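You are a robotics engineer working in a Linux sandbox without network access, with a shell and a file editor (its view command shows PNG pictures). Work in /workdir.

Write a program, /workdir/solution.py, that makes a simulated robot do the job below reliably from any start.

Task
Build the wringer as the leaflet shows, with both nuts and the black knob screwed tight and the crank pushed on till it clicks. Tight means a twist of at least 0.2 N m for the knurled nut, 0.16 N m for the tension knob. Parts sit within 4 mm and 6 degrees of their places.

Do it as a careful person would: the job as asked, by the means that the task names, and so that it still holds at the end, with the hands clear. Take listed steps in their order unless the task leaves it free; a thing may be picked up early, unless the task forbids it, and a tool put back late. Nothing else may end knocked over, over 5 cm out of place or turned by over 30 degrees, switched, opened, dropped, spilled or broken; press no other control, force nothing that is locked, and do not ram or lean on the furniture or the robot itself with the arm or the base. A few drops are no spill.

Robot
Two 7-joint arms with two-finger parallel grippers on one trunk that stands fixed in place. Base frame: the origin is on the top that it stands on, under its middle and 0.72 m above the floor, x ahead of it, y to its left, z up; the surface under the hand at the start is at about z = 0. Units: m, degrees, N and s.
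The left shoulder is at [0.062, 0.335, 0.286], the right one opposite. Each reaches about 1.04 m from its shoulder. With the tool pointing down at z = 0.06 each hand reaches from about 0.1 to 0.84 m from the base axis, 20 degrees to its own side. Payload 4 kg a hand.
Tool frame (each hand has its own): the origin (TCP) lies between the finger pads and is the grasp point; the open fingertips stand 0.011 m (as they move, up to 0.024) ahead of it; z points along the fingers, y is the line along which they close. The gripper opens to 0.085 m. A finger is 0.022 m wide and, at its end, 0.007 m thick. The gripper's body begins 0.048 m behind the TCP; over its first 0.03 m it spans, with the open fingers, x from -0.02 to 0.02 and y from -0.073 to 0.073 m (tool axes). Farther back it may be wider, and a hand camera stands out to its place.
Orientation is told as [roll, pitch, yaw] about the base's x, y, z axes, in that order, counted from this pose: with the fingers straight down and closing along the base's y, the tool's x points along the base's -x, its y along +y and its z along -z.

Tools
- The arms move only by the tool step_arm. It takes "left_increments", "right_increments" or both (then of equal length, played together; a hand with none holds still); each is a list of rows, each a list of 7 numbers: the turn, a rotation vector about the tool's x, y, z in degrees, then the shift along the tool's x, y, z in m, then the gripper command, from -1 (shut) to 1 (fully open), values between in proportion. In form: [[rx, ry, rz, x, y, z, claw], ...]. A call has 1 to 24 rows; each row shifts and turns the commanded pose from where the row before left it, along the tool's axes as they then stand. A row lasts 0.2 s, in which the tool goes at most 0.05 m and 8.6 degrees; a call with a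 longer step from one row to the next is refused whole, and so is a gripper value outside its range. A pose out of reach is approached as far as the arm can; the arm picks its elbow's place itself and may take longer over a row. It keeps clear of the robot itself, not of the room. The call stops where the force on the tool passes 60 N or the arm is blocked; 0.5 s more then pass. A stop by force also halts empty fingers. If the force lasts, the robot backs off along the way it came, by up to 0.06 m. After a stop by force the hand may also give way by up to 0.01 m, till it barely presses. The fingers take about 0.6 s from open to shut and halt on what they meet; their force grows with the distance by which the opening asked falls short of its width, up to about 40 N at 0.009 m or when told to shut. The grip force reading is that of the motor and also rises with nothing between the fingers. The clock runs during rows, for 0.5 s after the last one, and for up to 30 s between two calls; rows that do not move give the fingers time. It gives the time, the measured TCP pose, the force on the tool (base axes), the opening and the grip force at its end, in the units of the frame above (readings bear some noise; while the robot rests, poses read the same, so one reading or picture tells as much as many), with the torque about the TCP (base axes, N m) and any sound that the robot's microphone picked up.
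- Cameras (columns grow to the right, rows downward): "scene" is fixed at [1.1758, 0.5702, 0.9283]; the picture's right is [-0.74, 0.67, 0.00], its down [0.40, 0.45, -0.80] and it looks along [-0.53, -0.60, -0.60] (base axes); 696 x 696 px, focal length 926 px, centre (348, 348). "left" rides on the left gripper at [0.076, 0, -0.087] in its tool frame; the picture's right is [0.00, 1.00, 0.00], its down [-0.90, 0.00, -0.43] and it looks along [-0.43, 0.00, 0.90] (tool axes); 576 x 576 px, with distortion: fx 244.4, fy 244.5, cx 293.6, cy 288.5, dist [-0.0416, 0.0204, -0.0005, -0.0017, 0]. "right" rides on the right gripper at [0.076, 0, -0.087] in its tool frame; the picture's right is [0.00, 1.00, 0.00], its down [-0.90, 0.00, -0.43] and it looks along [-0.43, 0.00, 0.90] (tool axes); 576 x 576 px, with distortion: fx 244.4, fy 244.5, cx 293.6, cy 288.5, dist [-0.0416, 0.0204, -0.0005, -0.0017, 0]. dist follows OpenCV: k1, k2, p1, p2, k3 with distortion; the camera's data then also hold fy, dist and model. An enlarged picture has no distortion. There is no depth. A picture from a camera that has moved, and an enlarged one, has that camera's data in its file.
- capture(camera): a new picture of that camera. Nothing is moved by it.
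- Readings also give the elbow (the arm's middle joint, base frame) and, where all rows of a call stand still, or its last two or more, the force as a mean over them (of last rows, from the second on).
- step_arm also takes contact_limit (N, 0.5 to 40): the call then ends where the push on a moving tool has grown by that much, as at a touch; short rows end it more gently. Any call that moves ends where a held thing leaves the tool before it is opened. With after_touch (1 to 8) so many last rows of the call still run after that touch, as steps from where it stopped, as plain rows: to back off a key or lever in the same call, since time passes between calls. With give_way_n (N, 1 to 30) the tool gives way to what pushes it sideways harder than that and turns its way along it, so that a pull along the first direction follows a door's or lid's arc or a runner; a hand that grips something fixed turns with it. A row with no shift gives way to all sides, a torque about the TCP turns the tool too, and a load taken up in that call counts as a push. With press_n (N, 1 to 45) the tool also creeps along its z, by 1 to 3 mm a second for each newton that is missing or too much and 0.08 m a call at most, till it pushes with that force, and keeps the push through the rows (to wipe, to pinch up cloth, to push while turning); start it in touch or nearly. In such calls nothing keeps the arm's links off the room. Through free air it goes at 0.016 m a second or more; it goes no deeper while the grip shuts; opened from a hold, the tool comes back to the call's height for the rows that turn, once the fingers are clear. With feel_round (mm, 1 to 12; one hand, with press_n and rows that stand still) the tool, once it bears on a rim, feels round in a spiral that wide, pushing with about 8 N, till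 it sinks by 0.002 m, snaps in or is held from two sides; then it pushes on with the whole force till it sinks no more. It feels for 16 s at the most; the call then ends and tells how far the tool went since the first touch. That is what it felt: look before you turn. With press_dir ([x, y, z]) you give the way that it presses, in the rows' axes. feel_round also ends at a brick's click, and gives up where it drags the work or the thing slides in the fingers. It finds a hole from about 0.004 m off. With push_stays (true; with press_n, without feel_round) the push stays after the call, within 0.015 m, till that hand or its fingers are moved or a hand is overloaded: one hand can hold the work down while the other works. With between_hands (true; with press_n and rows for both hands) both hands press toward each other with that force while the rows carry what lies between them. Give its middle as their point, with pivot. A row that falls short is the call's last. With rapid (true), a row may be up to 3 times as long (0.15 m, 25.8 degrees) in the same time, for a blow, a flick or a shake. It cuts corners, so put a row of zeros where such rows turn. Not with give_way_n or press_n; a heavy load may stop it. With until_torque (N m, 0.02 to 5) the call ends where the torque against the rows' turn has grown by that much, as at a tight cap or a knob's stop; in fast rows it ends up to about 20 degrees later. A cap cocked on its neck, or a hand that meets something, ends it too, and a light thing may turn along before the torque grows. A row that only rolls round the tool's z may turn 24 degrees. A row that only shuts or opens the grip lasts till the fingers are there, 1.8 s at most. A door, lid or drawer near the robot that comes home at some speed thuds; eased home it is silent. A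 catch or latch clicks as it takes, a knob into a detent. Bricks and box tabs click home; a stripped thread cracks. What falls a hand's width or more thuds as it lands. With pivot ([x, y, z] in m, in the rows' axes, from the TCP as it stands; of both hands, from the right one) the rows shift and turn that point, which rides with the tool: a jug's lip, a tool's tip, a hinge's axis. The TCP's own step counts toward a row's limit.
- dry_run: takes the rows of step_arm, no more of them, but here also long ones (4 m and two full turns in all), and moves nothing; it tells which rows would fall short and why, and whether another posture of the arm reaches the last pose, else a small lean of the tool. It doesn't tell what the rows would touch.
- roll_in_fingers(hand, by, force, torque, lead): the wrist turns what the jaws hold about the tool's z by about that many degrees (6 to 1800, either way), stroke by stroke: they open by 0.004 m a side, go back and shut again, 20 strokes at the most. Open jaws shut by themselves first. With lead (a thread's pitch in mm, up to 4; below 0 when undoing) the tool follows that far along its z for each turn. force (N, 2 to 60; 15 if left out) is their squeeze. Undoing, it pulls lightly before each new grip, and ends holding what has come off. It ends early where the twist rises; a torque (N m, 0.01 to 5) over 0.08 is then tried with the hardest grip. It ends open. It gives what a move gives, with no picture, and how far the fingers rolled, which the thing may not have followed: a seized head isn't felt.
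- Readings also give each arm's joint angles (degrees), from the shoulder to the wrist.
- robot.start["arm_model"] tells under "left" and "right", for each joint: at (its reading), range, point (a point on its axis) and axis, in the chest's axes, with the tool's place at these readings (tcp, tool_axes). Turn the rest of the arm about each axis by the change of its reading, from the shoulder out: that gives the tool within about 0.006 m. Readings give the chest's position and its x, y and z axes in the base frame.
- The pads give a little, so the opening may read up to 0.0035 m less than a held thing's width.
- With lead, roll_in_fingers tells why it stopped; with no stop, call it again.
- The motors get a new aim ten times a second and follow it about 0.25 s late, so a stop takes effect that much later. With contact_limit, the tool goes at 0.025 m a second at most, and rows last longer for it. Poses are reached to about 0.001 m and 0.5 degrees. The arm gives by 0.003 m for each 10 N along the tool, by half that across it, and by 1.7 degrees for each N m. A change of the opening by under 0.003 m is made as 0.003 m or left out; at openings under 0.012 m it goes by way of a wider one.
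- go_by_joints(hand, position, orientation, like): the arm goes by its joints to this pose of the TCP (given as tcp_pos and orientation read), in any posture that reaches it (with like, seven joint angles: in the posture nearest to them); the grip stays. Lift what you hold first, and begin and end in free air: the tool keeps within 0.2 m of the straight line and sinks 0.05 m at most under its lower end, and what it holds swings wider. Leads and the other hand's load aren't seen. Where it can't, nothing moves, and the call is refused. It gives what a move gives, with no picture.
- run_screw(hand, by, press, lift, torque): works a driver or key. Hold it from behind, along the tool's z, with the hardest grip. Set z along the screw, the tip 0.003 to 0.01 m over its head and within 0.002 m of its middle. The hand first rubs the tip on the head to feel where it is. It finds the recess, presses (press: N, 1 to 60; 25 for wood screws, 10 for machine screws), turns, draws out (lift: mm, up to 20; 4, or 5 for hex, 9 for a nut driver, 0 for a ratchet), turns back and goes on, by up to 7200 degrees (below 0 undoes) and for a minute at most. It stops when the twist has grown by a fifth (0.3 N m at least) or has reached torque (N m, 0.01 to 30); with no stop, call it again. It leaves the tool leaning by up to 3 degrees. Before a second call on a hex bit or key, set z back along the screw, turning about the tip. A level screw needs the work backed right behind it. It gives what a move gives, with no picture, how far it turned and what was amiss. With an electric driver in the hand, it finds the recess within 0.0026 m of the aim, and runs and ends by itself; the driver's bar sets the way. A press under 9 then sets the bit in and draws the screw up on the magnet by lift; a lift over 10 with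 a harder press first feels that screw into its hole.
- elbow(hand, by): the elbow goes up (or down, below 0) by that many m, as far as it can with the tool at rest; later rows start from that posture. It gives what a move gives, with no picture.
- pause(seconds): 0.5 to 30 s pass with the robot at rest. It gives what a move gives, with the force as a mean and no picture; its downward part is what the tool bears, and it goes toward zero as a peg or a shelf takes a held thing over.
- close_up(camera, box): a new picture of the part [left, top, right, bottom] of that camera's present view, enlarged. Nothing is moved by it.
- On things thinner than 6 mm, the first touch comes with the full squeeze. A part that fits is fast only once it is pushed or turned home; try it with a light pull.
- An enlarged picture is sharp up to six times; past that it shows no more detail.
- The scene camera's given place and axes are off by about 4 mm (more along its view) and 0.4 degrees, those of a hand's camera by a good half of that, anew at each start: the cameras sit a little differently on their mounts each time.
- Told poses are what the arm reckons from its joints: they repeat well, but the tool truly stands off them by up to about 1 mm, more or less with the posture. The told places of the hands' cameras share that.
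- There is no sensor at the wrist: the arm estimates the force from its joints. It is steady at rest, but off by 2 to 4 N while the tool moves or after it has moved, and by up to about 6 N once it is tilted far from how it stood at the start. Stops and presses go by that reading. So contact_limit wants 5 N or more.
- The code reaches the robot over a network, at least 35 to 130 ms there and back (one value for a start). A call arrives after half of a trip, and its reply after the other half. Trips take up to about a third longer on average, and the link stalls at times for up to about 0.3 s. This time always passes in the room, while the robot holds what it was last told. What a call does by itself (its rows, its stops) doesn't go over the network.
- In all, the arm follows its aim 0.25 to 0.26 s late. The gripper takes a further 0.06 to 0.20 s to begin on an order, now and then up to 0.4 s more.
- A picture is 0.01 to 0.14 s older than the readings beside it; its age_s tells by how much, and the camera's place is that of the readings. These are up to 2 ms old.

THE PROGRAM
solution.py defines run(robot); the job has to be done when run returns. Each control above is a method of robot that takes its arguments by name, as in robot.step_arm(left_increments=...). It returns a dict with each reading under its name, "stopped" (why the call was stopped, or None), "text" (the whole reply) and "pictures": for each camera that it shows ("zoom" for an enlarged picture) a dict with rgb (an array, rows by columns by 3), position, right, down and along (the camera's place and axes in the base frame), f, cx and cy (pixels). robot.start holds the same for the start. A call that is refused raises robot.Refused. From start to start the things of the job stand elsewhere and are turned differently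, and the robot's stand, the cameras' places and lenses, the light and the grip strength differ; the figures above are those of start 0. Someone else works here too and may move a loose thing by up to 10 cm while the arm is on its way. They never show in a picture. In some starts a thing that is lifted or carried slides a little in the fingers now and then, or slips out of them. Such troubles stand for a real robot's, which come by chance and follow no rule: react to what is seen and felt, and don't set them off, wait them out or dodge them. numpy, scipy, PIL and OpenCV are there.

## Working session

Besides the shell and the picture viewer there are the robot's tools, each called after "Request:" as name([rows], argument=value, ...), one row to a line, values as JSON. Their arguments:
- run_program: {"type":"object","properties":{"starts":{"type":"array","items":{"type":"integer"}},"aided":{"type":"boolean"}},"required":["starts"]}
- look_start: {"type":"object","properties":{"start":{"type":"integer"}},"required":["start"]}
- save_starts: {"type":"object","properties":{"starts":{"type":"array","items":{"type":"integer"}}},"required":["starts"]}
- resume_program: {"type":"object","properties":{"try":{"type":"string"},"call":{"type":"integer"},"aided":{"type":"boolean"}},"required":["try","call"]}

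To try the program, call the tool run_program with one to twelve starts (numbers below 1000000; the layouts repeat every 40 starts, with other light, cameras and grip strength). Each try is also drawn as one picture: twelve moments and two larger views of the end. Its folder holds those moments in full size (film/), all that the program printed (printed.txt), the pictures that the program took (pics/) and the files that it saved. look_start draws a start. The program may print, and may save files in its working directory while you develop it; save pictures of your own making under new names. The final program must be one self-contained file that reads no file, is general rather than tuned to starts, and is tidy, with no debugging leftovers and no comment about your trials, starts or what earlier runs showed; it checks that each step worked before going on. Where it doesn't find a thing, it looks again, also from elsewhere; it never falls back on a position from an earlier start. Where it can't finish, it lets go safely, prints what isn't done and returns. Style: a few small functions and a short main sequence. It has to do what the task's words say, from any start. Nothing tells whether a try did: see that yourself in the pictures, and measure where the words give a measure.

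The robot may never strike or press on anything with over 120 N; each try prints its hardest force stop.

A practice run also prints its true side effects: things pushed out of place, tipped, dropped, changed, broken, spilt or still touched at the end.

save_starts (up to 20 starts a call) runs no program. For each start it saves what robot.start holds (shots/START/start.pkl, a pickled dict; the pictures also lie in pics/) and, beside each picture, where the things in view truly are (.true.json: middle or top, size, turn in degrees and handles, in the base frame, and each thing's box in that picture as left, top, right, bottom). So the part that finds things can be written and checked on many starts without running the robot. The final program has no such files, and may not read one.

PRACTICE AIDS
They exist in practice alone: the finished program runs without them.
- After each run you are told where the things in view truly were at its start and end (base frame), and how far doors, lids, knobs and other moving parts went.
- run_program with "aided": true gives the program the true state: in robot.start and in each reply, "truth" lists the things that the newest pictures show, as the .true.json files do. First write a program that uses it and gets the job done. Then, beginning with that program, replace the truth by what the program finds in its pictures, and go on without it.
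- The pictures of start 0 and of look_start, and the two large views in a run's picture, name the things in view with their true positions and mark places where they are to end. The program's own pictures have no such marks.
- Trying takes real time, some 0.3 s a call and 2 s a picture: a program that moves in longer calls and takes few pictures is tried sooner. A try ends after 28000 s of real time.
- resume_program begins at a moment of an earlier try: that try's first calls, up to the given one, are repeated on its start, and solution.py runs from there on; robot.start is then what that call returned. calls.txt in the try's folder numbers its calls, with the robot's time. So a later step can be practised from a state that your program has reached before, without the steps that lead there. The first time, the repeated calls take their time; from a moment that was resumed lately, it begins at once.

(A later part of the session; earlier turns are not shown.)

View /workdir/runs/004_start0/film.png

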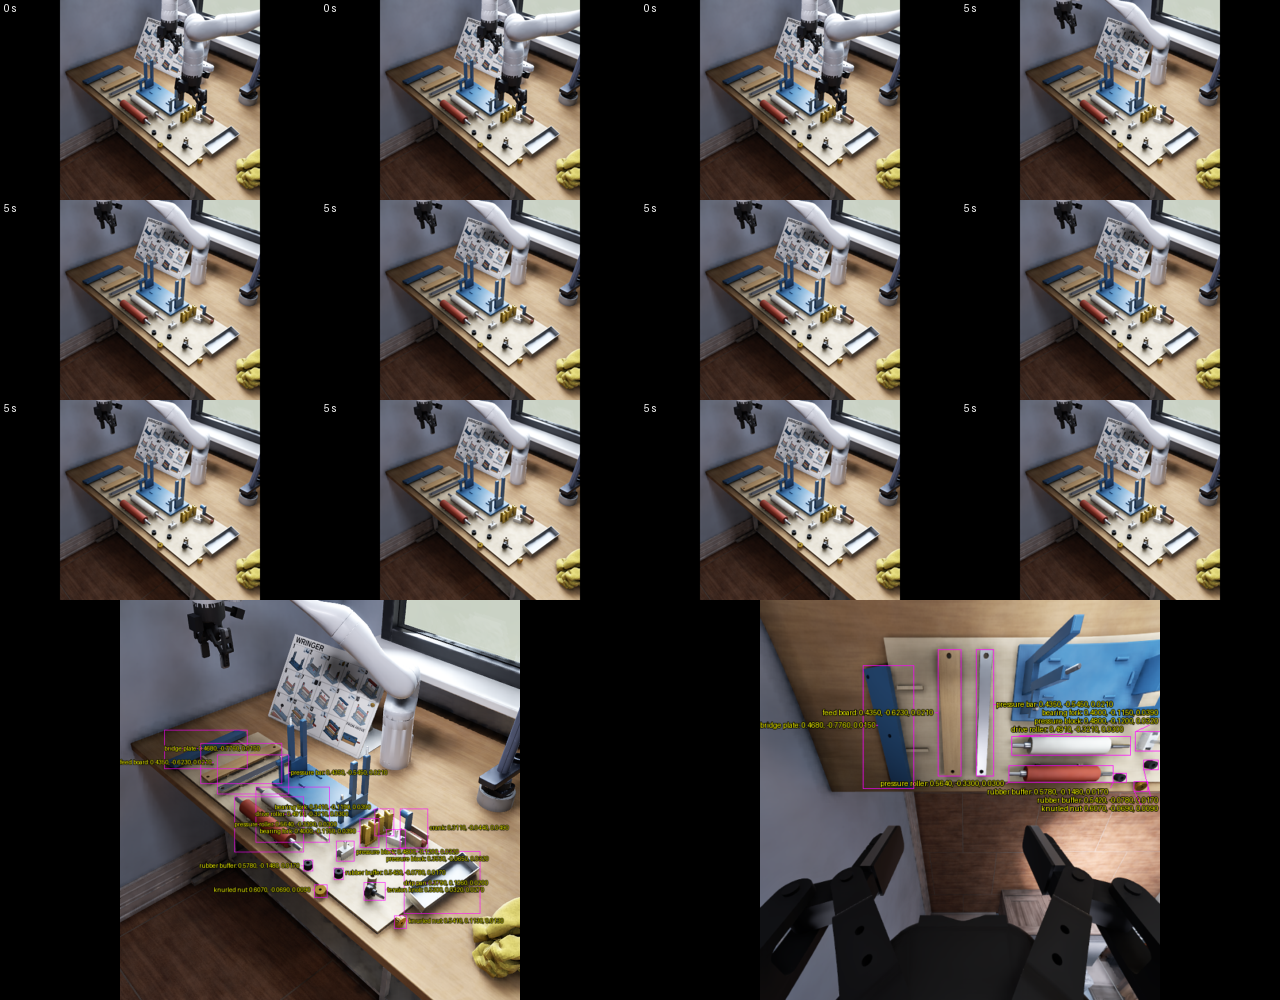

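View /workdir/runs/004_start0/pics/004_zoom.png

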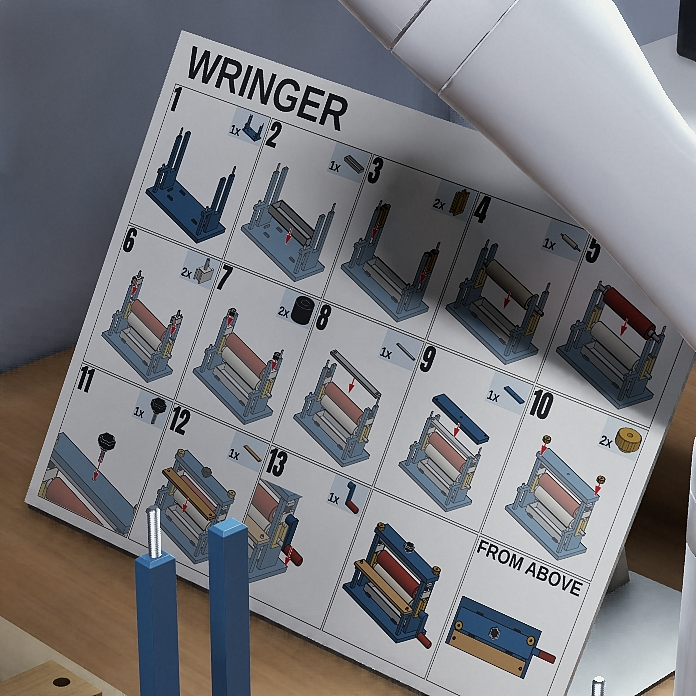

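View /workdir/runs/004_start0/pics/009_zoom.png

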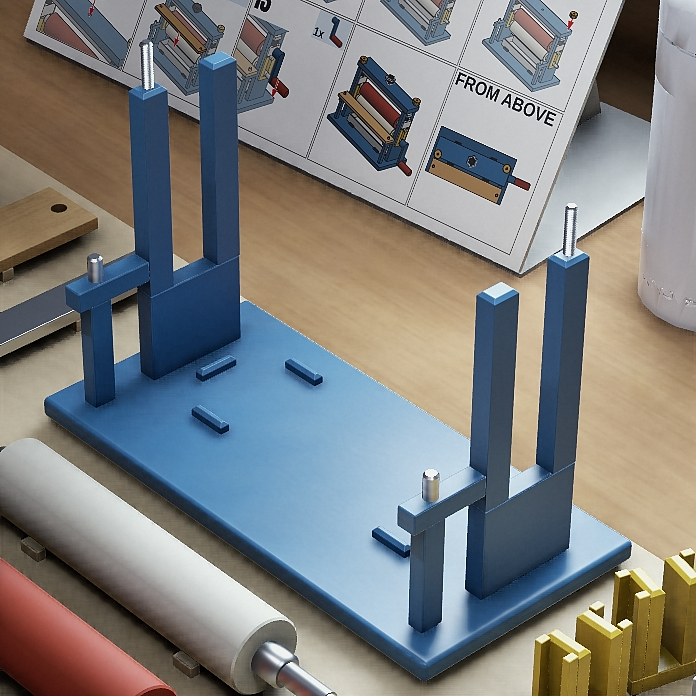

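View /workdir/runs/004_start0/pics/005_zoom.png

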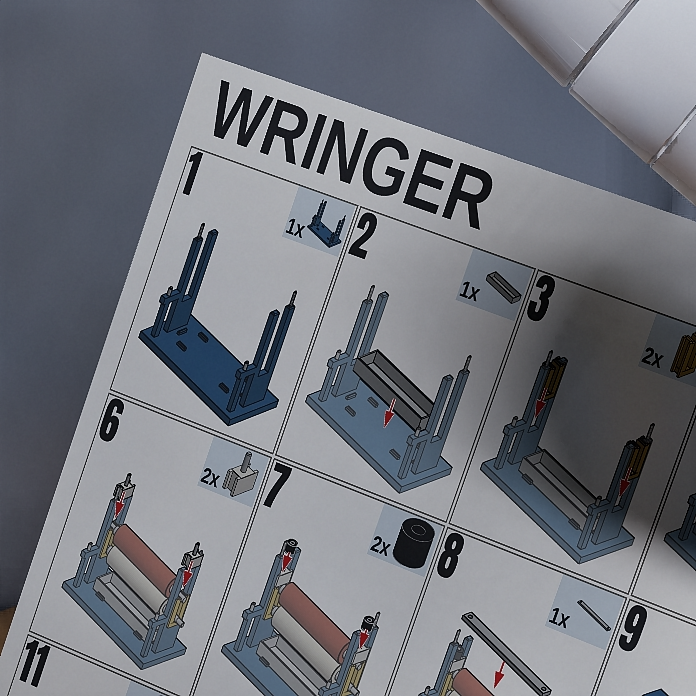

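View /workdir/runs/004_start0/pics/008_zoom.png

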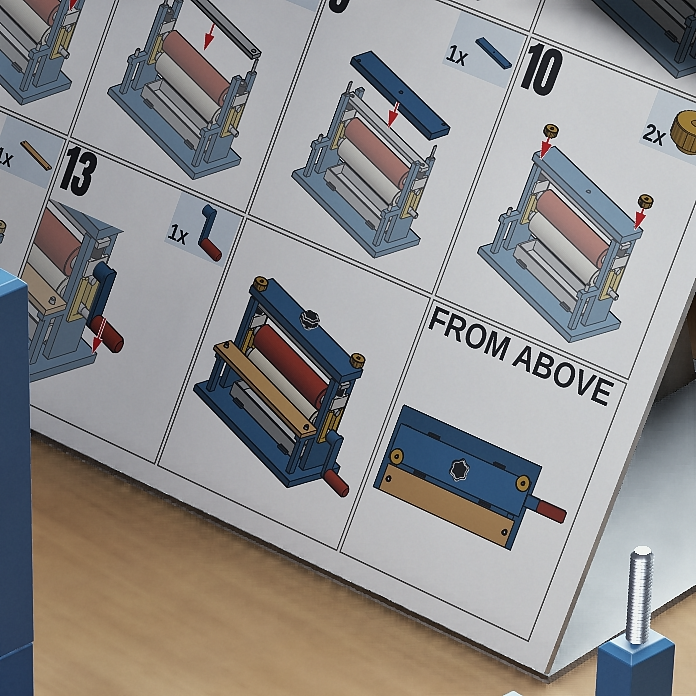

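View /workdir/runs/004_start0/pics/007_zoom.png

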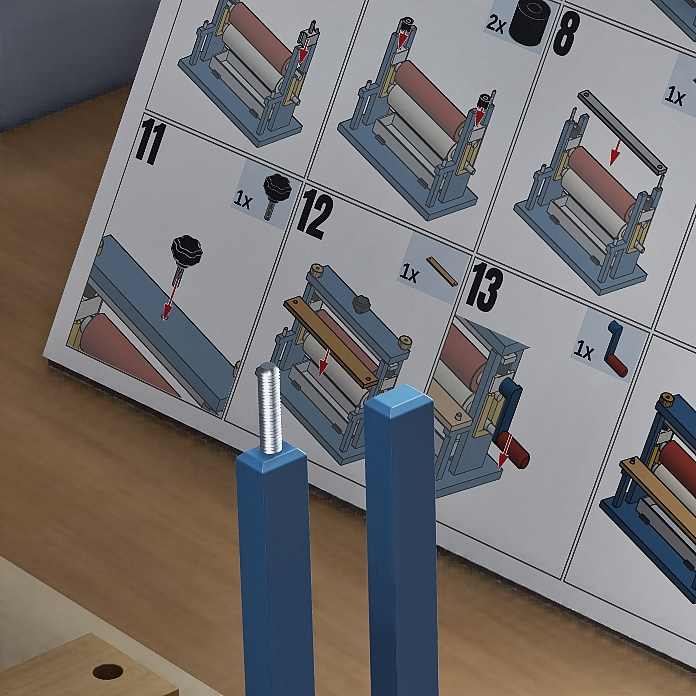

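```bash
cd /workdir; cat > dev/kin.py <<'E'
import numpy as np,pickle
from scipy.spatial.transform import Rotation as Rot
def zero_model(m):
    q=np.radians(m['at']);P=np.array(m['point']);A=np.array(m['axis']);A/=np.linalg.norm(A,axis=1)[:,None]
    t=np.array(m['tcp']);T=np.array(m['tool_axes']).T
    for i in range(7):
        R=Rot.from_rotvec(-A[i]*q[i]).as_matrix()
        P[i+1:]=(P[i+1:]-P[i])@R.T+P[i];A[i+1:]=A[i+1:]@R.T;t=R@(t-P[i])+P[i];T=R@T
    return P,A,t,T
if __name__=='__main__':
  np.set_printoptions(precision=4,suppress=True)
  for s in (0,5):
    d=pickle.load(open(f'shots/{s}/start.pkl','rb'))
    for h in('left','right'):
        P,A,t,T=zero_model(d['arm_model'][h]);print(h,np.c_[P,A],t,T,sep='\n')
  for s in range(40):
    d=pickle.load(open(f'shots/{s}/start.pkl','rb'))
    print(s,d['left_tcp_pos'],d['right_tcp_pos'],d['right_joint angles'],d['pictures']['scene']['position'],d['pictures']['scene']['f'],d['pictures']['right']['f'],d['chest position'])
E
python3 dev/kin.py
```

```text
left
[[ 0.06    0.33   -0.1283  0.      0.     -1.    ]
 [ 0.06    0.3354  0.      0.      1.      0.    ]
 [ 0.06    0.3417  0.2104  0.0001 -0.      1.    ]
 [ 0.06    0.3354  0.4208  0.      1.      0.    ]
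 [ 0.06    0.329   0.6292  0.     -0.      1.    ]
 [ 0.06    0.3288  0.7352  0.      1.      0.0001]
 [ 0.06    0.3287  0.9026 -0.0001 -0.      1.    ]]
[0.0599 0.3287 1.0447]
[[-1.     -0.0001 -0.0001]
 [-0.     -1.     -0.    ]
 [-0.0001 -0.      1.    ]]
right
[[ 0.06   -0.33   -0.1283  0.      0.      1.    ]
 [ 0.06   -0.3354  0.     -0.0001  1.      0.    ]
 [ 0.06   -0.3417  0.2104  0.0001 -0.     -1.    ]
 [ 0.06   -0.3353  0.4208 -0.      1.     -0.0001]
 [ 0.06   -0.329   0.6293  0.0001 -0.0001 -1.    ]
 [ 0.0599 -0.3288  0.7352 -0.0001  1.     -0.0001]
 [ 0.06   -0.3285  0.9027  0.0001 -0.0001 -1.    ]]
[ 0.06   -0.3285  1.0447]
[[-1.     -0.     -0.0001]
 [ 0.     -1.      0.0001]
 [-0.0001  0.0001  1.    ]]
left
[[ 0.06    0.33   -0.1283  0.      0.     -1.    ]
 [ 0.06    0.3354  0.     -0.      1.      0.    ]
 [ 0.06    0.3418  0.2104 -0.      0.      1.    ]
 [ 0.0601  0.3354  0.4208 -0.0001  1.      0.    ]
 [ 0.06    0.329   0.6292 -0.0001 -0.0001  1.    ]
 [ 0.06    0.3288  0.735  -0.      1.      0.0001]
 [ 0.0599  0.3286  0.9024 -0.0001 -0.0001  1.    ]]
[0.0599 0.3286 1.0445]
[[-1.     -0.     -0.0001]
 [ 0.     -1.     -0.0001]
 [-0.0001 -0.0001  1.    ]]
right
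[[ 0.06   -0.33   -0.1283  0.      0.      1.    ]
 [ 0.06   -0.3354 -0.      0.0001  1.      0.    ]
 [ 0.06   -0.3418  0.2104  0.0001  0.     -1.    ]
 [ 0.06   -0.3354  0.4207  0.      1.     -0.    ]
 [ 0.0599 -0.329   0.6291  0.0001 -0.     -1.    ]
 [ 0.06   -0.3288  0.7351  0.0001  1.     -0.    ]
 [ 0.06   -0.3286  0.9025  0.0001 -0.0001 -1.    ]]
[ 0.0601 -0.3286  1.0446]
[[-1.     -0.0001 -0.0001]
 [ 0.0001 -1.      0.0001]
 [-0.0001  0.0001  1.    ]]
0 [0.5429, 0.0297, 0.2834] [0.3698, -0.2735, 0.3507] [117.0, -30.4, 71.4, 99.5, 28.6, 90.9, 132.2] [1.1758 0.5702 0.9283] 925.5 244.4 [-0.0, 0.0, 0.2857]
1 [0.5429, 0.021, 0.3205] [0.3477, -0.3008, 0.356] [109.0, -32.6, 63.4, 102.0, 29.0, 93.5, 132.2] [1.0963 0.2879 0.755 ] 741.6 244.4 [-0.0, -0.0001, 0.2858]
2 [0.4514, -0.0867, 0.3204] [0.4489, -0.5806, 0.2779] [-14.6, 23.4, 27.5, 84.4, -10.9, 74.9, -137.0] [0.872  0.3431 0.6765] 743.1 244.4 [0.0001, -0.0001, 0.2858]
3 [0.4586, -0.0328, 0.3814] [0.4058, -0.362, 0.2775] [113.1, -41.6, 77.9, 105.8, 40.5, 85.8, 137.4] [0.9441 0.3148 0.8091] 766.5 244.4 [0.0001, 0.0001, 0.2858]
4 [0.4575, 0.0464, 0.3646] [0.5007, -0.405, 0.2942] [30.5, 28.4, 63.9, 86.2, -25.6, 81.3, -145.4] [1.0937 0.6984 1.0101] 956.1 244.4 [0.0, 0.0001, 0.2858]
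5 [0.4483, 0.1027, 0.3231] [0.382, -0.2566, 0.3668] [121.4, -27.7, 76.0, 94.7, 26.8, 92.1, 134.0] [1.0059 0.7587 0.9504] 956.1 244.4 [0.0001, 0.0001, 0.2857]
6 [0.458, 0.0356, 0.3645] [0.3665, -0.2785, 0.3515] [113.2, -27.7, 71.8, 99.9, 26.2, 89.4, 136.0] [0.903  0.5006 0.7191] 820.6 244.4 [-0.0001, 0.0001, 0.286]
7 [0.5438, -0.0032, 0.3185] [0.4174, -0.3484, 0.338] [116.4, -38.8, 75.7, 95.3, 37.6, 94.7, 139.0] [1.3458 0.4905 0.9208] 956.1 244.4 [-0.0001, 0.0, 0.2858]
8 [0.5427, 0.029, 0.3124] [0.4326, -0.3294, 0.2979] [121.4, -38.8, 83.0, 99.0, 38.6, 87.3, 137.5] [ 0.8273 -0.4649  1.2295] 619.0 244.4 [-0.0002, 0.0, 0.2859]
9 [0.4579, 0.0422, 0.3744] [0.4279, -0.3353, 0.3154] [120.4, -40.7, 78.0, 97.2, 39.9, 92.1, 135.9] [1.4395 0.7553 1.1666] 956.1 244.4 [-0.0, -0.0002, 0.2857]
10 [0.5432, 0.0077, 0.2962] [0.434, -0.4112, 0.2753] [43.8, 28.1, 83.5, 100.3, -28.5, 77.9, -134.6] [1.3033 0.1477 0.568 ] 694.1 244.4 [-0.0, 0.0, 0.2857]
11 [0.5421, 0.036, 0.2813] [0.4206, -0.345, 0.3339] [116.8, -37.8, 77.5, 95.5, 36.9, 93.1, 139.8] [0.9275 0.6996 1.5625] 956.1 244.4 [0.0, -0.0001, 0.2859]
12 [0.4587, -0.03, 0.3817] [0.4493, -0.4379, 0.3627] [29.0, 17.8, 62.4, 83.6, -15.7, 88.0, -147.3] [1.2078 0.1081 0.757 ] 667.1 244.4 [0.0001, 0.0001, 0.2857]
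13 [0.4535, 0.0771, 0.3381] [0.449, -0.3068, 0.2825] [-47.5, 40.4, -89.6, 95.0, 40.4, 85.7, 134.5] [1.7781 1.3497 1.3805] 956.1 244.4 [-0.0002, 0.0002, 0.2859]
14 [0.4591, -0.0243, 0.3819] [0.4277, -0.5421, 0.366] [0.1, 17.4, 43.1, 78.8, -11.8, 88.3, -138.0] [1.1146 0.1887 0.7495] 597.9 244.4 [0.0001, 0.0, 0.2859]
15 [0.4596, -0.0225, 0.3819] [0.4681, -0.5291, 0.3164] [-0.2, 22.3, 39.2, 81.1, -14.1, 81.6, -140.5] [ 0.8976 -0.6935  1.4492] 752.3 244.4 [0.0, 0.0001, 0.2857]
16 [0.4426, 0.1247, 0.2724] [0.5131, -0.4234, 0.2749] [23.8, 29.6, 57.3, 85.4, -25.0, 78.7, -145.0] [0.6969 0.4154 0.8937] 709.1 244.4 [-0.0002, 0.0001, 0.2857]
17 [0.5409, -0.0434, 0.301] [0.463, -0.5178, 0.3336] [1.7, 20.5, 39.7, 80.2, -13.0, 83.9, -142.4] [1.0383 0.2527 0.7378] 671.9 244.4 [-0.0, -0.0001, 0.2859]
18 [0.4593, 0.0216, 0.381] [0.494, -0.505, 0.3136] [11.9, 28.1, 56.0, 79.0, -23.1, 84.7, -137.1] [0.7773 0.2798 0.9083] 652.6 244.4 [0.0, 0.0001, 0.2857]
19 [0.5433, -0.0154, 0.305] [0.4205, -0.3451, 0.3263] [117.4, -39.4, 76.8, 96.7, 38.3, 93.1, 138.1] [0.9473 0.567  0.4086] 700.8 244.4 [0.0, -0.0, 0.2858]
20 [0.5428, 0.023, 0.3016] [0.4557, -0.4306, 0.2788] [26.9, 21.0, 57.7, 95.1, -18.4, 74.1, -145.9] [ 0.7176 -0.3465  1.2029] 612.9 244.4 [-0.0, -0.0001, 0.2857]
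21 [0.5437, 0.0068, 0.2926] [0.4466, -0.4858, 0.3276] [14.4, 18.3, 50.9, 86.7, -14.4, 81.7, -142.9] [1.342  0.773  1.2302] 956.1 244.4 [0.0, -0.0001, 0.2858]
22 [0.4598, -0.0067, 0.3819] [0.4038, -0.364, 0.3309] [110.5, -37.0, 75.3, 98.3, 35.6, 91.9, 142.7] [0.9796 0.3379 0.8329] 723.1 244.4 [-0.0, 0.0, 0.2858]
23 [0.5383, 0.0754, 0.2944] [0.3766, -0.2636, 0.3679] [119.1, -28.1, 73.8, 95.5, 27.0, 92.7, 134.0] [1.1668 0.3191 0.7841] 701.6 244.4 [0.0001, 0.0, 0.286]
24 [0.4583, -0.0324, 0.3775] [0.3503, -0.2977, 0.3764] [109.3, -31.1, 63.5, 98.0, 27.7, 96.2, 133.7] [0.8322 0.4115 0.7719] 730.3 244.4 [0.0001, 0.0001, 0.2859]
25 [0.4564, 0.0564, 0.3814] [0.4269, -0.337, 0.2809] [119.7, -39.2, 83.6, 102.1, 39.1, 84.7, 137.5] [1.1885 0.258  0.6923] 666.2 244.4 [-0.0, 0.0002, 0.2858]
26 [0.46, -0.0072, 0.382] [0.372, -0.4448, 0.3764] [-0.1, 2.1, 21.5, 91.7, -0.8, 86.3, -158.4] [0.8071 0.1808 0.9815] 683.9 244.4 [-0.0, 0.0, 0.2858]
27 [0.4596, 0.0083, 0.3674] [0.4391, -0.4616, 0.2744] [13.3, 17.0, 43.1, 96.7, -12.2, 71.1, -147.5] [0.7639 0.3565 0.8964] 705.9 244.4 [-0.0002, 0.0, 0.2858]
28 [0.5438, -0.018, 0.2846] [0.5, -0.4444, 0.3172] [24.1, 28.3, 63.4, 81.3, -25.2, 85.5, -141.6] [ 1.1348 -0.8631  1.1558] 728.4 244.4 [0.0, 0.0002, 0.2857]
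29 [0.4587, -0.0254, 0.3814] [0.4724, -0.5855, 0.2718] [-15.0, 26.7, 26.8, 80.5, -12.1, 75.7, -137.7] [0.8458 0.3444 0.9133] 752.8 244.4 [-0.0001, 0.0001, 0.2858]
30 [0.4521, 0.0855, 0.2946] [0.3918, -0.2427, 0.3659] [-47.4, 20.8, -85.6, 89.9, 20.8, 88.4, 141.4] [1.0273 0.5663 1.1112] 950.8 244.4 [-0.0, -0.0001, 0.2859]
31 [0.5414, 0.0477, 0.2838] [0.3534, -0.2939, 0.3431] [111.3, -32.6, 66.1, 103.3, 29.5, 91.0, 131.6] [ 0.8983 -0.7829  0.9641] 501.2 244.4 [0.0, 0.0001, 0.2856]
32 [0.458, 0.041, 0.3815] [0.503, -0.4371, 0.304] [24.5, 28.4, 61.7, 83.1, -25.0, 83.1, -142.6] [0.8342 0.6322 1.1023] 956.1 244.4 [0.0001, -0.0, 0.2858]
33 [0.4593, -0.0235, 0.375] [0.4108, -0.4167, 0.3353] [35.8, 9.8, 59.7, 95.0, -8.6, 80.1, -155.0] [ 0.9116 -0.7748  0.9645] 535.3 244.4 [0.0, 0.0, 0.2858]
34 [0.5399, 0.0633, 0.2974] [0.3936, -0.3748, 0.3024] [108.5, -39.8, 74.2, 103.9, 38.2, 89.1, 140.6] [0.6509 0.9042 0.8893] 956.1 244.4 [-0.0, -0.0, 0.2858]
35 [0.4332, 0.1531, 0.2895] [0.4568, -0.2949, 0.3077] [-43.7, 32.0, -79.0, 90.1, 31.5, 84.1, 143.0] [1.294  0.5383 0.3879] 654.8 244.4 [0.0001, -0.0001, 0.2858]
36 [0.4526, 0.083, 0.2759] [0.3948, -0.235, 0.3793] [-43.2, 17.1, -78.0, 86.9, 16.8, 89.3, 145.6] [0.8346 0.5151 0.7112] 727.4 244.4 [-0.0001, 0.0001, 0.2857]
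37 [0.3661, 0.0841, 0.3345] [0.4439, -0.3144, 0.3153] [-49.7, 36.8, -90.1, 91.4, 36.8, 88.9, 138.7] [1.1208 0.6538 0.9054] 956.1 244.4 [0.0, 0.0, 0.2858]
38 [0.4589, 0.0275, 0.3768] [0.4516, -0.5426, 0.359] [0.6, 21.0, 44.6, 76.0, -14.6, 88.7, -137.7] [1.084  0.5125 1.0194] 956.1 244.4 [0.0, -0.0001, 0.2858]
39 [0.457, 0.0414, 0.3805] [0.4484, -0.3069, 0.3036] [-47.7, 37.8, -88.9, 92.1, 37.7, 87.6, 137.1] [0.4825 0.5948 0.786 ] 700.7 244.4 [-0.0001, -0.0001, 0.2858]
```

```bash
cd /workdir; python3 - <<'E'
import pickle,numpy as np,cv2
for name,ss in (('a',range(2,18)),('b',range(18,34))):
    ims=[]
    for s in ss:
        d=pickle.load(open(f'shots/{s}/start.pkl','rb'))
        im=cv2.resize(d['pictures']['scene']['rgb'][:,:,::-1],(400,400),interpolation=cv2.INTER_AREA).copy()
        cv2.putText(im,str(s),(5,20),0,0.7,(0,255,0),2);ims.append(im)
    cv2.imwrite(f'pics/mont_{name}.jpg',np.vstack([np.hstack(ims[i:i+4]) for i in range(0,16,4)]))
E
```

```text
(no output)
```

View /workdir/pics/mont_a.jpg

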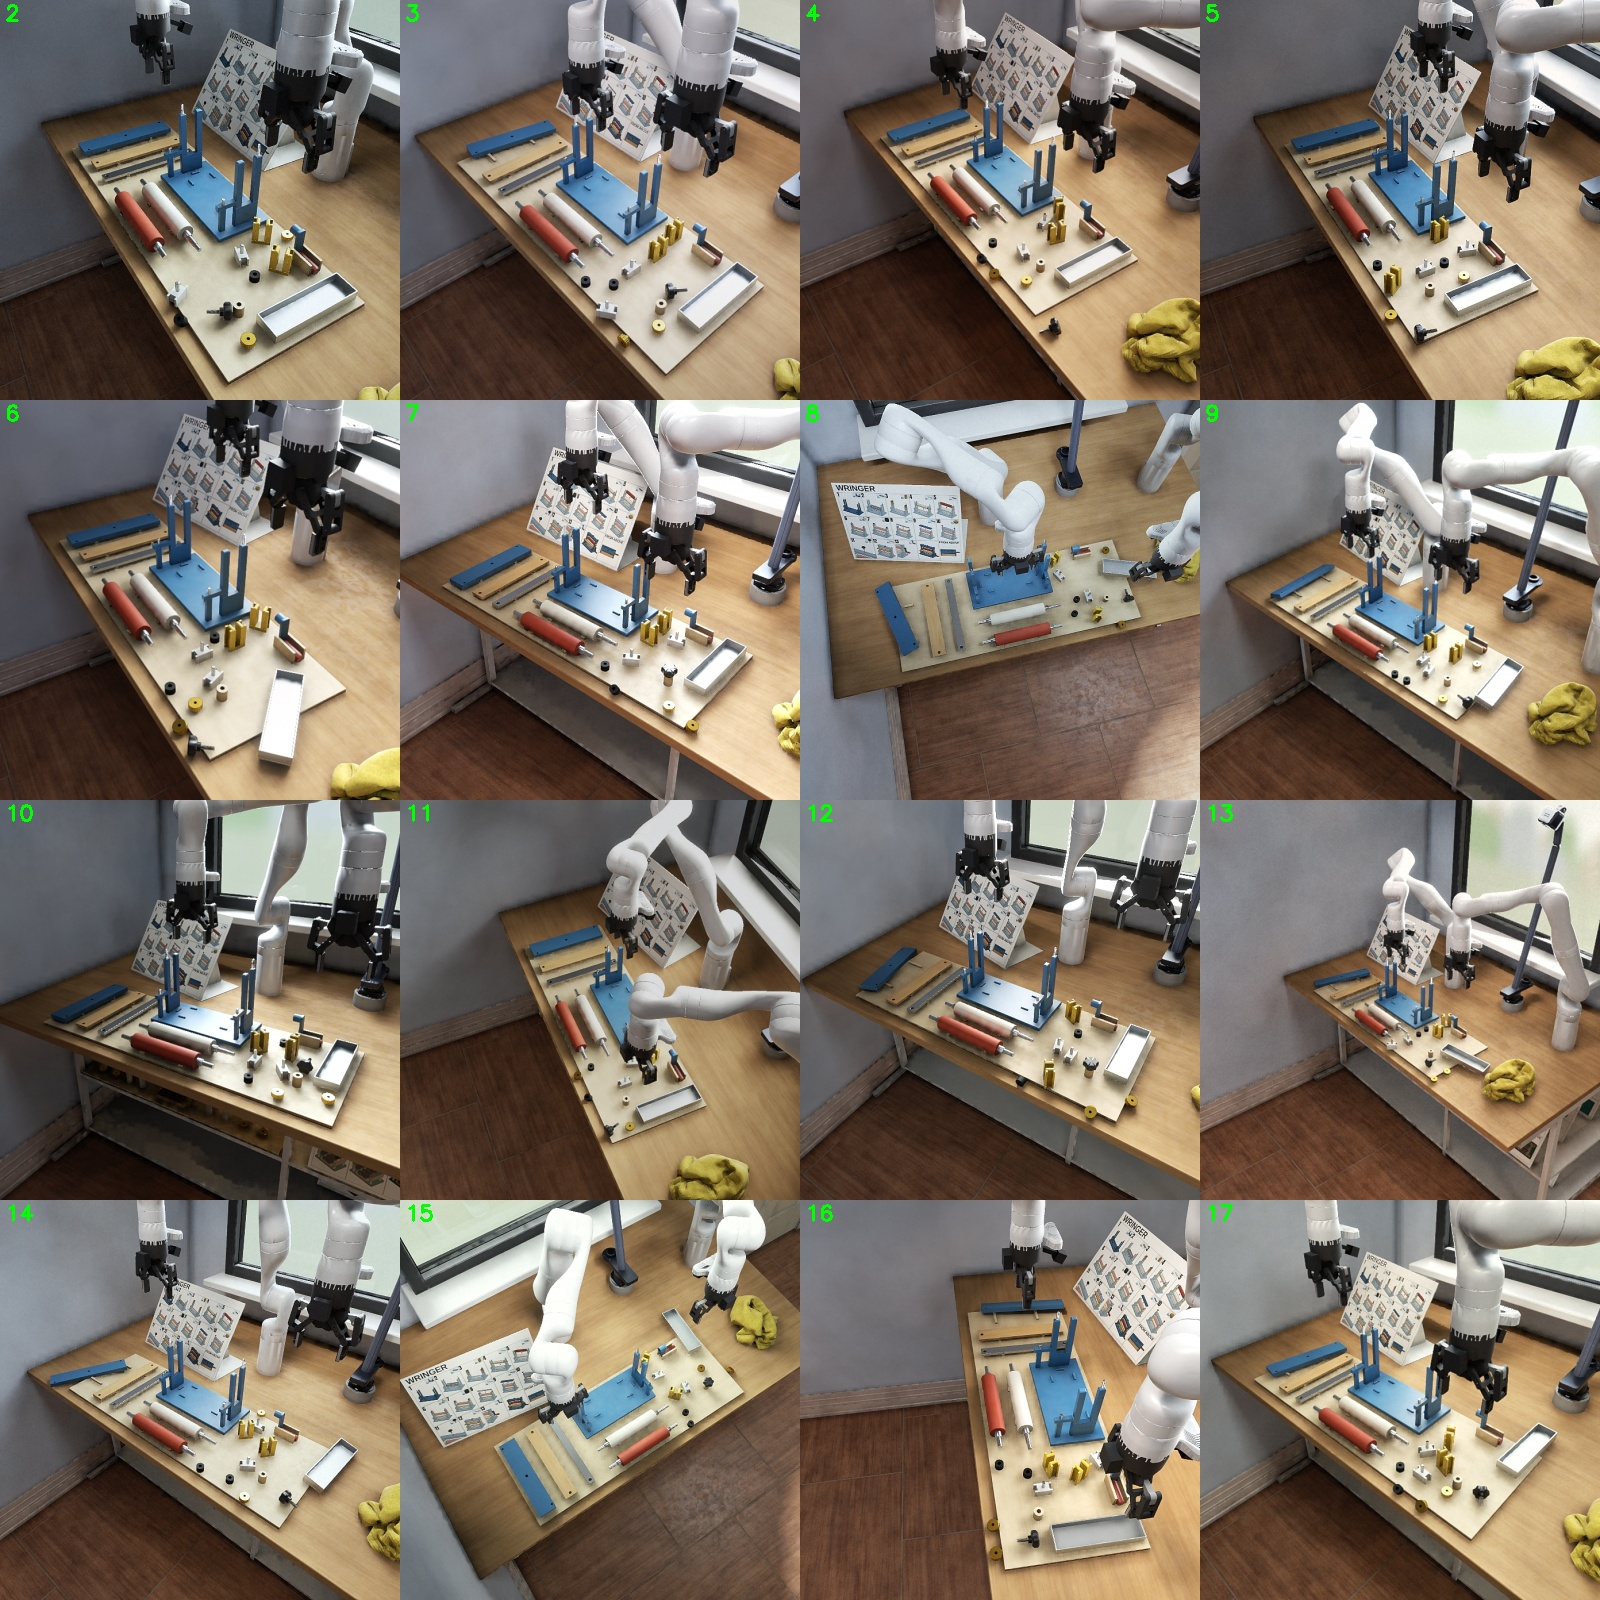

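```bash
cd /workdir; cat > dev/base.py <<'E'
import numpy as np, cv2, pickle
from scipy.spatial.transform import Rotation as Rot
np.set_printoptions(precision=4,suppress=True,linewidth=150)
R0=np.diag([-1.,1.,-1.])
def rpy2R(o): return Rot.from_euler('xyz',o,degrees=True).as_matrix()@R0
def R2rpy(R): return Rot.from_matrix(R@R0).as_euler('xyz',degrees=True)
def rot(ax,deg): 
    ax=np.array(ax,float);return Rot.from_rotvec(ax/np.linalg.norm(ax)*np.radians(deg)).as_matrix()
def down(yaw,tilt=0): return rot([0,0,1],yaw)@R0@rot([0,1,0],tilt)
CAM=np.array([0.076,0,-0.087])
class Chain:
    def __init__(s,m,chest):
        s.q0=np.radians(m['at']);s.P=np.array(m['point'])+chest;A=np.array(m['axis']);s.A=A/np.linalg.norm(A,axis=1)[:,None]
        s.t=np.array(m['tcp'])+chest;s.T=np.array(m['tool_axes']).T;s.lim=np.radians(m['range'])
        s.K=[np.array([[0,-a[2],a[1]],[a[2],0,-a[0]],[-a[1],a[0],0]]) for a in s.A]
    def fk(s,q):
        R=np.eye(3);t=np.zeros(3);P=np.zeros((7,3));A=np.zeros((7,3))
        for i in range(7):
            P[i]=R@s.P[i]+t;A[i]=R@s.A[i];d=q[i]-s.q0[i]
            R=R@(np.eye(3)+np.sin(d)*s.K[i]+(1-np.cos(d))*s.K[i]@s.K[i]);t=P[i]-R@s.P[i]
        return R@s.t+t,R@s.T,P,A
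    def ik(s,p,R,q,lock=True):
        q=np.array(q,float)
        for it in range(60):
            t,T,P,A=s.fk(q);e=np.r_[p-t,0.3*Rot.from_matrix(R@T.T).as_rotvec()]
            if np.abs(e).max()<1e-4:break
            J=np.vstack([np.cross(A,t-P).T,0.3*A.T])
            if lock:J[:,2]=0
            dq=J.T@np.linalg.solve(J@J.T+1e-4*np.eye(6),e);q+=dq*min(1,0.4/np.abs(dq).max())
            q[3]=max(q[3],0.05)
        q=(q+np.pi)%(2*np.pi)-np.pi
        return q,np.abs(e).max()<2e-4 and (q>s.lim[:,0]).all() and (q<s.lim[:,1]).all()
class Arm:
    def __init__(s,robot,h):
        s.r=robot;s.h=h;s.last=robot.start;s.g=1.0
        if 'arm_model' in robot.start:s.ch=Chain(robot.start['arm_model'][h],np.array([0,0,0.2858]))
    def pose(s):
        return np.array(s.last[s.h+'_tcp_pos']),rpy2R(s.last[s.h+'_orientation'])
    def rows(s,p,R,g,step=0.045,ang=8,p0=None,Rs=None):
        if p0 is None: p0,Rs=s.pose()
        rv=Rot.from_matrix(Rs.T@R).as_rotvec()
        n=int(max(1,np.ceil(np.linalg.norm(p-p0)/step),np.ceil(np.degrees(np.linalg.norm(rv))/ang)))
        out=[];Rc=Rs
        for i in range(n):
            out.append([*np.degrees(rv/n),*(Rc.T@(p-p0)/n),g]);Rc=Rc@Rot.from_rotvec(rv/n).as_matrix()
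        return [[float(x) for x in r] for r in out]
    def go(s,p,R,g=None,step=0.045,ang=8,**k):
        if g is not None:s.g=g
        rows=s.rows(np.array(p,float),R,s.g,step,ang)
        for i in range(0,len(rows),24):
            s.last=s.r.step_arm(**{s.h+'_increments':rows[i:i+24]},**k)
            if s.last['stopped']: print('stopped',s.last['stopped']);break
        if 'out of reach' in s.last['text']:print([l for l in s.last['text'].split('\n') if 'out of' in l])
        return s.last
    def posture(s,p,R):
        w=np.array(p)-0.31*R[:,2]-s.ch.P[0];a=np.arctan2(w[1],w[0])*s.ch.A[0][2]
        return s.ch.ik(np.array(p),R,[a,0.4,0,1.5,0,1.2,0])
    def jump(s,p,R):
        q,ok=s.posture(p,R)
        try:s.last=s.r.go_by_joints(hand=s.h,position=[float(x) for x in p],orientation=[float(x) for x in R2rpy(R)],like=[float(x) for x in np.degrees(q)])
        except s.r.Refused as e: print('refused',e,np.degrees(q),ok);return False
        print('jump',np.array(p),s.last[s.h+'_tcp_pos'],np.degrees(q).round(1),ok,s.last[s.h+'_joint angles'],s.last['time']);return True
    def zoom(s,target,half):
        p,R=s.pose();c=R.T@(np.array(target)-p)-CAM
        v=np.array([c[1],-0.9023*c[0]-0.431*c[2],-0.431*c[0]+0.9023*c[2]])
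        u=293.6+244.4*v[0]/v[2];w=288.5+244.4*v[1]/v[2];h=max(48,244.4*half/v[2])
        u=np.clip(u,h,575-h);w=np.clip(w,h,575-h)
        r=s.r.close_up(camera=s.h,box=[int(u-h),int(w-h),int(u+h),int(w+h)]);return r['pictures']['zoom']
E
cat dev/base.py > solution.py; cat >> solution.py <<'E'
def run(robot):
    L=Arm(robot,'left');R=Arm(robot,'right')
    def view(A,name,target,yaw,tilt,d,half,more=()):
        T=down(yaw,tilt);p=np.array(target)-T@(CAM+[0,0,d])
        if p[2]<0.3: 
            p0,Rs=A.pose();A.go([p0[0],p0[1],0.3],Rs)
        if A.jump([p[0],p[1],max(p[2],0.3)],T):
            if p[2]<0.3:A.go(p,T)
            print(name,p,A.pose()[0]);A.zoom(target,half)
            for t,h in more:A.zoom(t,h)
    R.jump([0.3,-0.55,0.35],down(180))
    fork=[0.4,-0.115,0.039];blk=[0.48,-0.12,0.032];crank=[0.311,-0.044,0.049];knob=[0.53,0.032,0.027];nut=[0.541,0.113,0.013];buf=[0.542,-0.078,0.017]
    view(L,'fork top',fork,0+10,0,0.24,0.04,[(blk,0.04),(crank,0.06)])
    view(L,'blk top',blk,10,0,0.22,0.04,[(buf,0.03),(fork,0.04)])
    view(L,'knob top',knob,90,0,0.17,0.04,[(nut,0.03),([0.503,-0.005,0.02],0.03)])
    view(L,'pan top',[0.379,0.106,0.02],90,0,0.22,0.12)
    view(L,'fork side',fork,-90,-55,0.27,0.04,[(blk,0.04),(crank,0.06),(knob,0.04)])
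    view(L,'fork side2',fork,-90,55,0.27,0.04,[(blk,0.04),(crank,0.06),(knob,0.04)])
    L.jump([0.4,0.35,0.3],down(180))
    view(R,'frame top',[0.36,-0.33,0.1],180,0,0.3,0.17,[([0.36,-0.21,0.15],0.06),([0.36,-0.45,0.15],0.06)])
    view(R,'rollers',[0.53,-0.33,0.03],180,0,0.28,0.17,[([0.53,-0.2,0.03],0.06),([0.53,-0.45,0.03],0.06)])
    view(R,'plates',[0.435,-0.64,0.02],180,0,0.25,0.17,[([0.33,-0.58,0.02],0.06),([0.54,-0.58,0.02],0.06),([0.468,-0.776,0.015],0.15)])
E
```

```text
(no output)
```

Request:
run_program(starts=[0], aided=true)

```text
start 0: the program ran to its end; ended at 57 s after 50 calls; force stops 0; side effects: none; picture: runs/005_start0/film.png
truly, at the start (base frame, m): drip pan middle [0.379, 0.106, 0.02], turned -2.0 degrees; drive roller middle [0.491, -0.321, 0.03], turned 180.0 degrees; pressure roller middle [0.564, -0.33, 0.03], turned 180.0 degrees; bearing fork middle [0.4, -0.115, 0.039], turned 90.0 degrees; pressure block middle [0.48, -0.12, 0.032], turned 90.0 degrees; rubber buffer middle [0.578, -0.148, 0.017], turned 39.0 degrees; bearing fork middle [0.341, -0.119, 0.039], turned -105.0 degrees; pressure block middle [0.353, -0.065, 0.032], turned 17.0 degrees; rubber buffer middle [0.542, -0.078, 0.017], turned -110.0 degrees; pressure bar middle [0.435, -0.545, 0.021], turned 180.0 degrees; bridge plate middle [0.468, -0.776, 0.015], turned -177.0 degrees; feed board middle [0.435, -0.623, 0.021], turned 180.0 degrees; knurled nut middle [0.541, 0.113, 0.013], turned -2.0 degrees; knurled nut middle [0.607, -0.069, 0.009], turned 33.0 degrees; tension knob middle [0.53, 0.032, 0.027], turned 97.0 degrees; crank middle [0.311, -0.044, 0.049], turned -180.0 degrees
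truly, at the end (base frame, m): drip pan middle [0.379, 0.106, 0.02], turned -2.0 degrees; drive roller middle [0.491, -0.321, 0.03], turned 180.0 degrees; pressure roller middle [0.564, -0.33, 0.03], turned 180.0 degrees; bearing fork middle [0.4, -0.115, 0.039], turned 90.0 degrees; pressure block middle [0.48, -0.12, 0.032], turned 90.0 degrees; rubber buffer middle [0.578, -0.148, 0.017], turned 39.0 degrees; bearing fork middle [0.341, -0.119, 0.039], turned -105.0 degrees; pressure block middle [0.353, -0.065, 0.032], turned 17.0 degrees; rubber buffer middle [0.542, -0.078, 0.017], turned -110.0 degrees; pressure bar middle [0.435, -0.545, 0.021], turned 180.0 degrees; bridge plate middle [0.468, -0.776, 0.015], turned -177.0 degrees; feed board middle [0.435, -0.623, 0.021], turned 180.0 degrees; knurled nut middle [0.541, 0.113, 0.013], turned -2.0 degrees; knurled nut middle [0.607, -0.069, 0.009], turned 33.0 degrees; tension knob middle [0.53, 0.032, 0.027], turned 97.0 degrees; crank middle [0.311, -0.044, 0.049], turned -180.0 degrees
jump [ 0.3  -0.55  0.35] [0.2998, -0.5497, 0.3495] [-42.8   2.    0.   96.6   0.   81.4  42.8] True [-41.3, 1.8, 1.3, 96.9, 0.1, 81.2, 42.6] 7.8
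jump [ 0.4748 -0.1018  0.3   ] [0.4747, -0.1021, 0.2995] [ 46.   42.6   0.   44.9  -0.   92.5 124. ] True [45.4, 42.8, -1.8, 44.6, 1.2, 92.8, 123.2] 10.3
fork top [ 0.4748 -0.1018  0.192 ] [ 0.4753 -0.1019  0.1922]
jump [ 0.5548 -0.1068  0.3   ] [0.5546, -0.1066, 0.3001] [ 41.3  62.6   0.    2.9  -0.  114.4 128.7] True [41.2, 62.9, -1.8, 2.4, 1.7, 114.7, 128.5] 15.4
blk top [ 0.5548 -0.1068  0.165 ] [ 0.5556 -0.1065  0.1653]
jump [0.53  0.108 0.3  ] [0.53, 0.1087, 0.2999] [25.1 29.7  0.  68.  -0.  82.3 64.9] True [25.3, 29.5, 0.5, 68.3, -0.3, 82.1, 65.3] 22.8
knob top [0.53  0.108 0.11 ] [0.53   0.1074 0.1098]
jump [0.379 0.182 0.3  ] [0.3786, 0.1822, 0.3] [ 24.7   7.    0.  100.3  -0.   72.6  65.3] True [21.2, 7.2, -3.9, 100.2, 0.5, 72.7, 64.9] 28.3
pan top [0.379 0.182 0.153] [0.3793 0.1821 0.1529]
jump [ 0.4    -0.0087  0.3   ] [0.4001, -0.0091, 0.2999] [ 13.9  16.3   0.  116.1 -69.9  57.9 -57.8] True [15.3, 16.2, 1.6, 116.2, -70.2, 58.1, -57.6] 38.0
fork side [ 0.4    -0.0087  0.2062] [ 0.4001 -0.0084  0.2057]
refused it found no way there; nothing moved [ 67.667   34.5682   0.     110.2071 170.9657  -7.6099  27.6704] False
jump [0.4  0.35 0.3 ] [0.3995, 0.3504, 0.3006] [ -3.6   5.6   0.  102.   -0.   72.4   3.6] True [1.4, 5.5, 5.8, 102.1, -0.7, 72.6, 4.5] 44.8
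jump [ 0.284 -0.33   0.313] [0.2841, -0.3297, 0.3127] [ -0.4 -11.1   0.  115.1   0.   76.    0.4] True [-0.1, -11.0, 0.3, 115.1, 0.0, 75.9, 0.4] 47.7
frame top [ 0.284 -0.33   0.313] [ 0.2841 -0.3297  0.3127]
jump [ 0.454 -0.33   0.3  ] [0.4544, -0.33, 0.2999] [-0.2 12.6  0.  93.5  0.  73.9  0.2] True [0.4, 12.8, 0.9, 93.3, -0.4, 74.1, 0.6] 50.4
rollers [ 0.454 -0.33   0.223] [ 0.4534 -0.3298  0.2231]
jump [ 0.359 -0.64   0.3  ] [0.3584, -0.6407, 0.2999] [-46.2  17.4   0.   86.9   0.   75.7  46.2] True [-45.6, 17.2, 1.2, 87.2, -0.5, 75.2, 46.8] 55.5
plates [ 0.359 -0.64   0.183] [ 0.359  -0.639   0.1835]
```

```bash
cd /workdir; cat > dev/mont.py <<'E'
import sys,glob,cv2,numpy as np,os
def mont(files,out,cols=3,size=520):
    ims=[]
    for f in files:
        im=cv2.imread(f);im=cv2.resize(im,(size,int(size*im.shape[0]/im.shape[1])),interpolation=cv2.INTER_AREA)
        cv2.putText(im,os.path.basename(f)[:-4],(4,16),0,0.5,(0,255,0),1);ims.append(im)
    while len(ims)%cols:ims.append(ims[0]*0)
    cv2.imwrite(out,np.vstack([np.hstack(ims[i:i+cols]) for i in range(0,len(ims),cols)]),[1,90])
if __name__=='__main__':
    mont(sys.argv[4:],sys.argv[1],int(sys.argv[2]),int(sys.argv[3]))
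E
ls runs/005_start0/pics/*zoom.png | tr '\n' ' '; F=(runs/005_start0/pics/*zoom.png); python3 dev/mont.py pics/m1.jpg 3 480 ${F[@]:0:9};  python3 dev/mont.py pics/m2.jpg 3 480 ${F[@]:9:5}; python3 dev/mont.py pics/m3.jpg 3 480 ${F[@]:14:10}
```

```text
runs/005_start0/pics/006_zoom.png runs/005_start0/pics/007_zoom.png runs/005_start0/pics/008_zoom.png runs/005_start0/pics/013_zoom.png runs/005_start0/pics/014_zoom.png runs/005_start0/pics/015_zoom.png runs/005_start0/pics/020_zoom.png runs/005_start0/pics/021_zoom.png runs/005_start0/pics/022_zoom.png runs/005_start0/pics/027_zoom.png runs/005_start0/pics/032_zoom.png runs/005_start0/pics/033_zoom.png runs/005_start0/pics/034_zoom.png runs/005_start0/pics/035_zoom.png runs/005_start0/pics/041_zoom.png runs/005_start0/pics/042_zoom.png runs/005_start0/pics/043_zoom.png runs/005_start0/pics/048_zoom.png runs/005_start0/pics/049_zoom.png runs/005_start0/pics/050_zoom.png runs/005_start0/pics/055_zoom.png runs/005_start0/pics/056_zoom.png runs/005_start0/pics/057_zoom.png runs/005_start0/pics/058_zoom.png 
```

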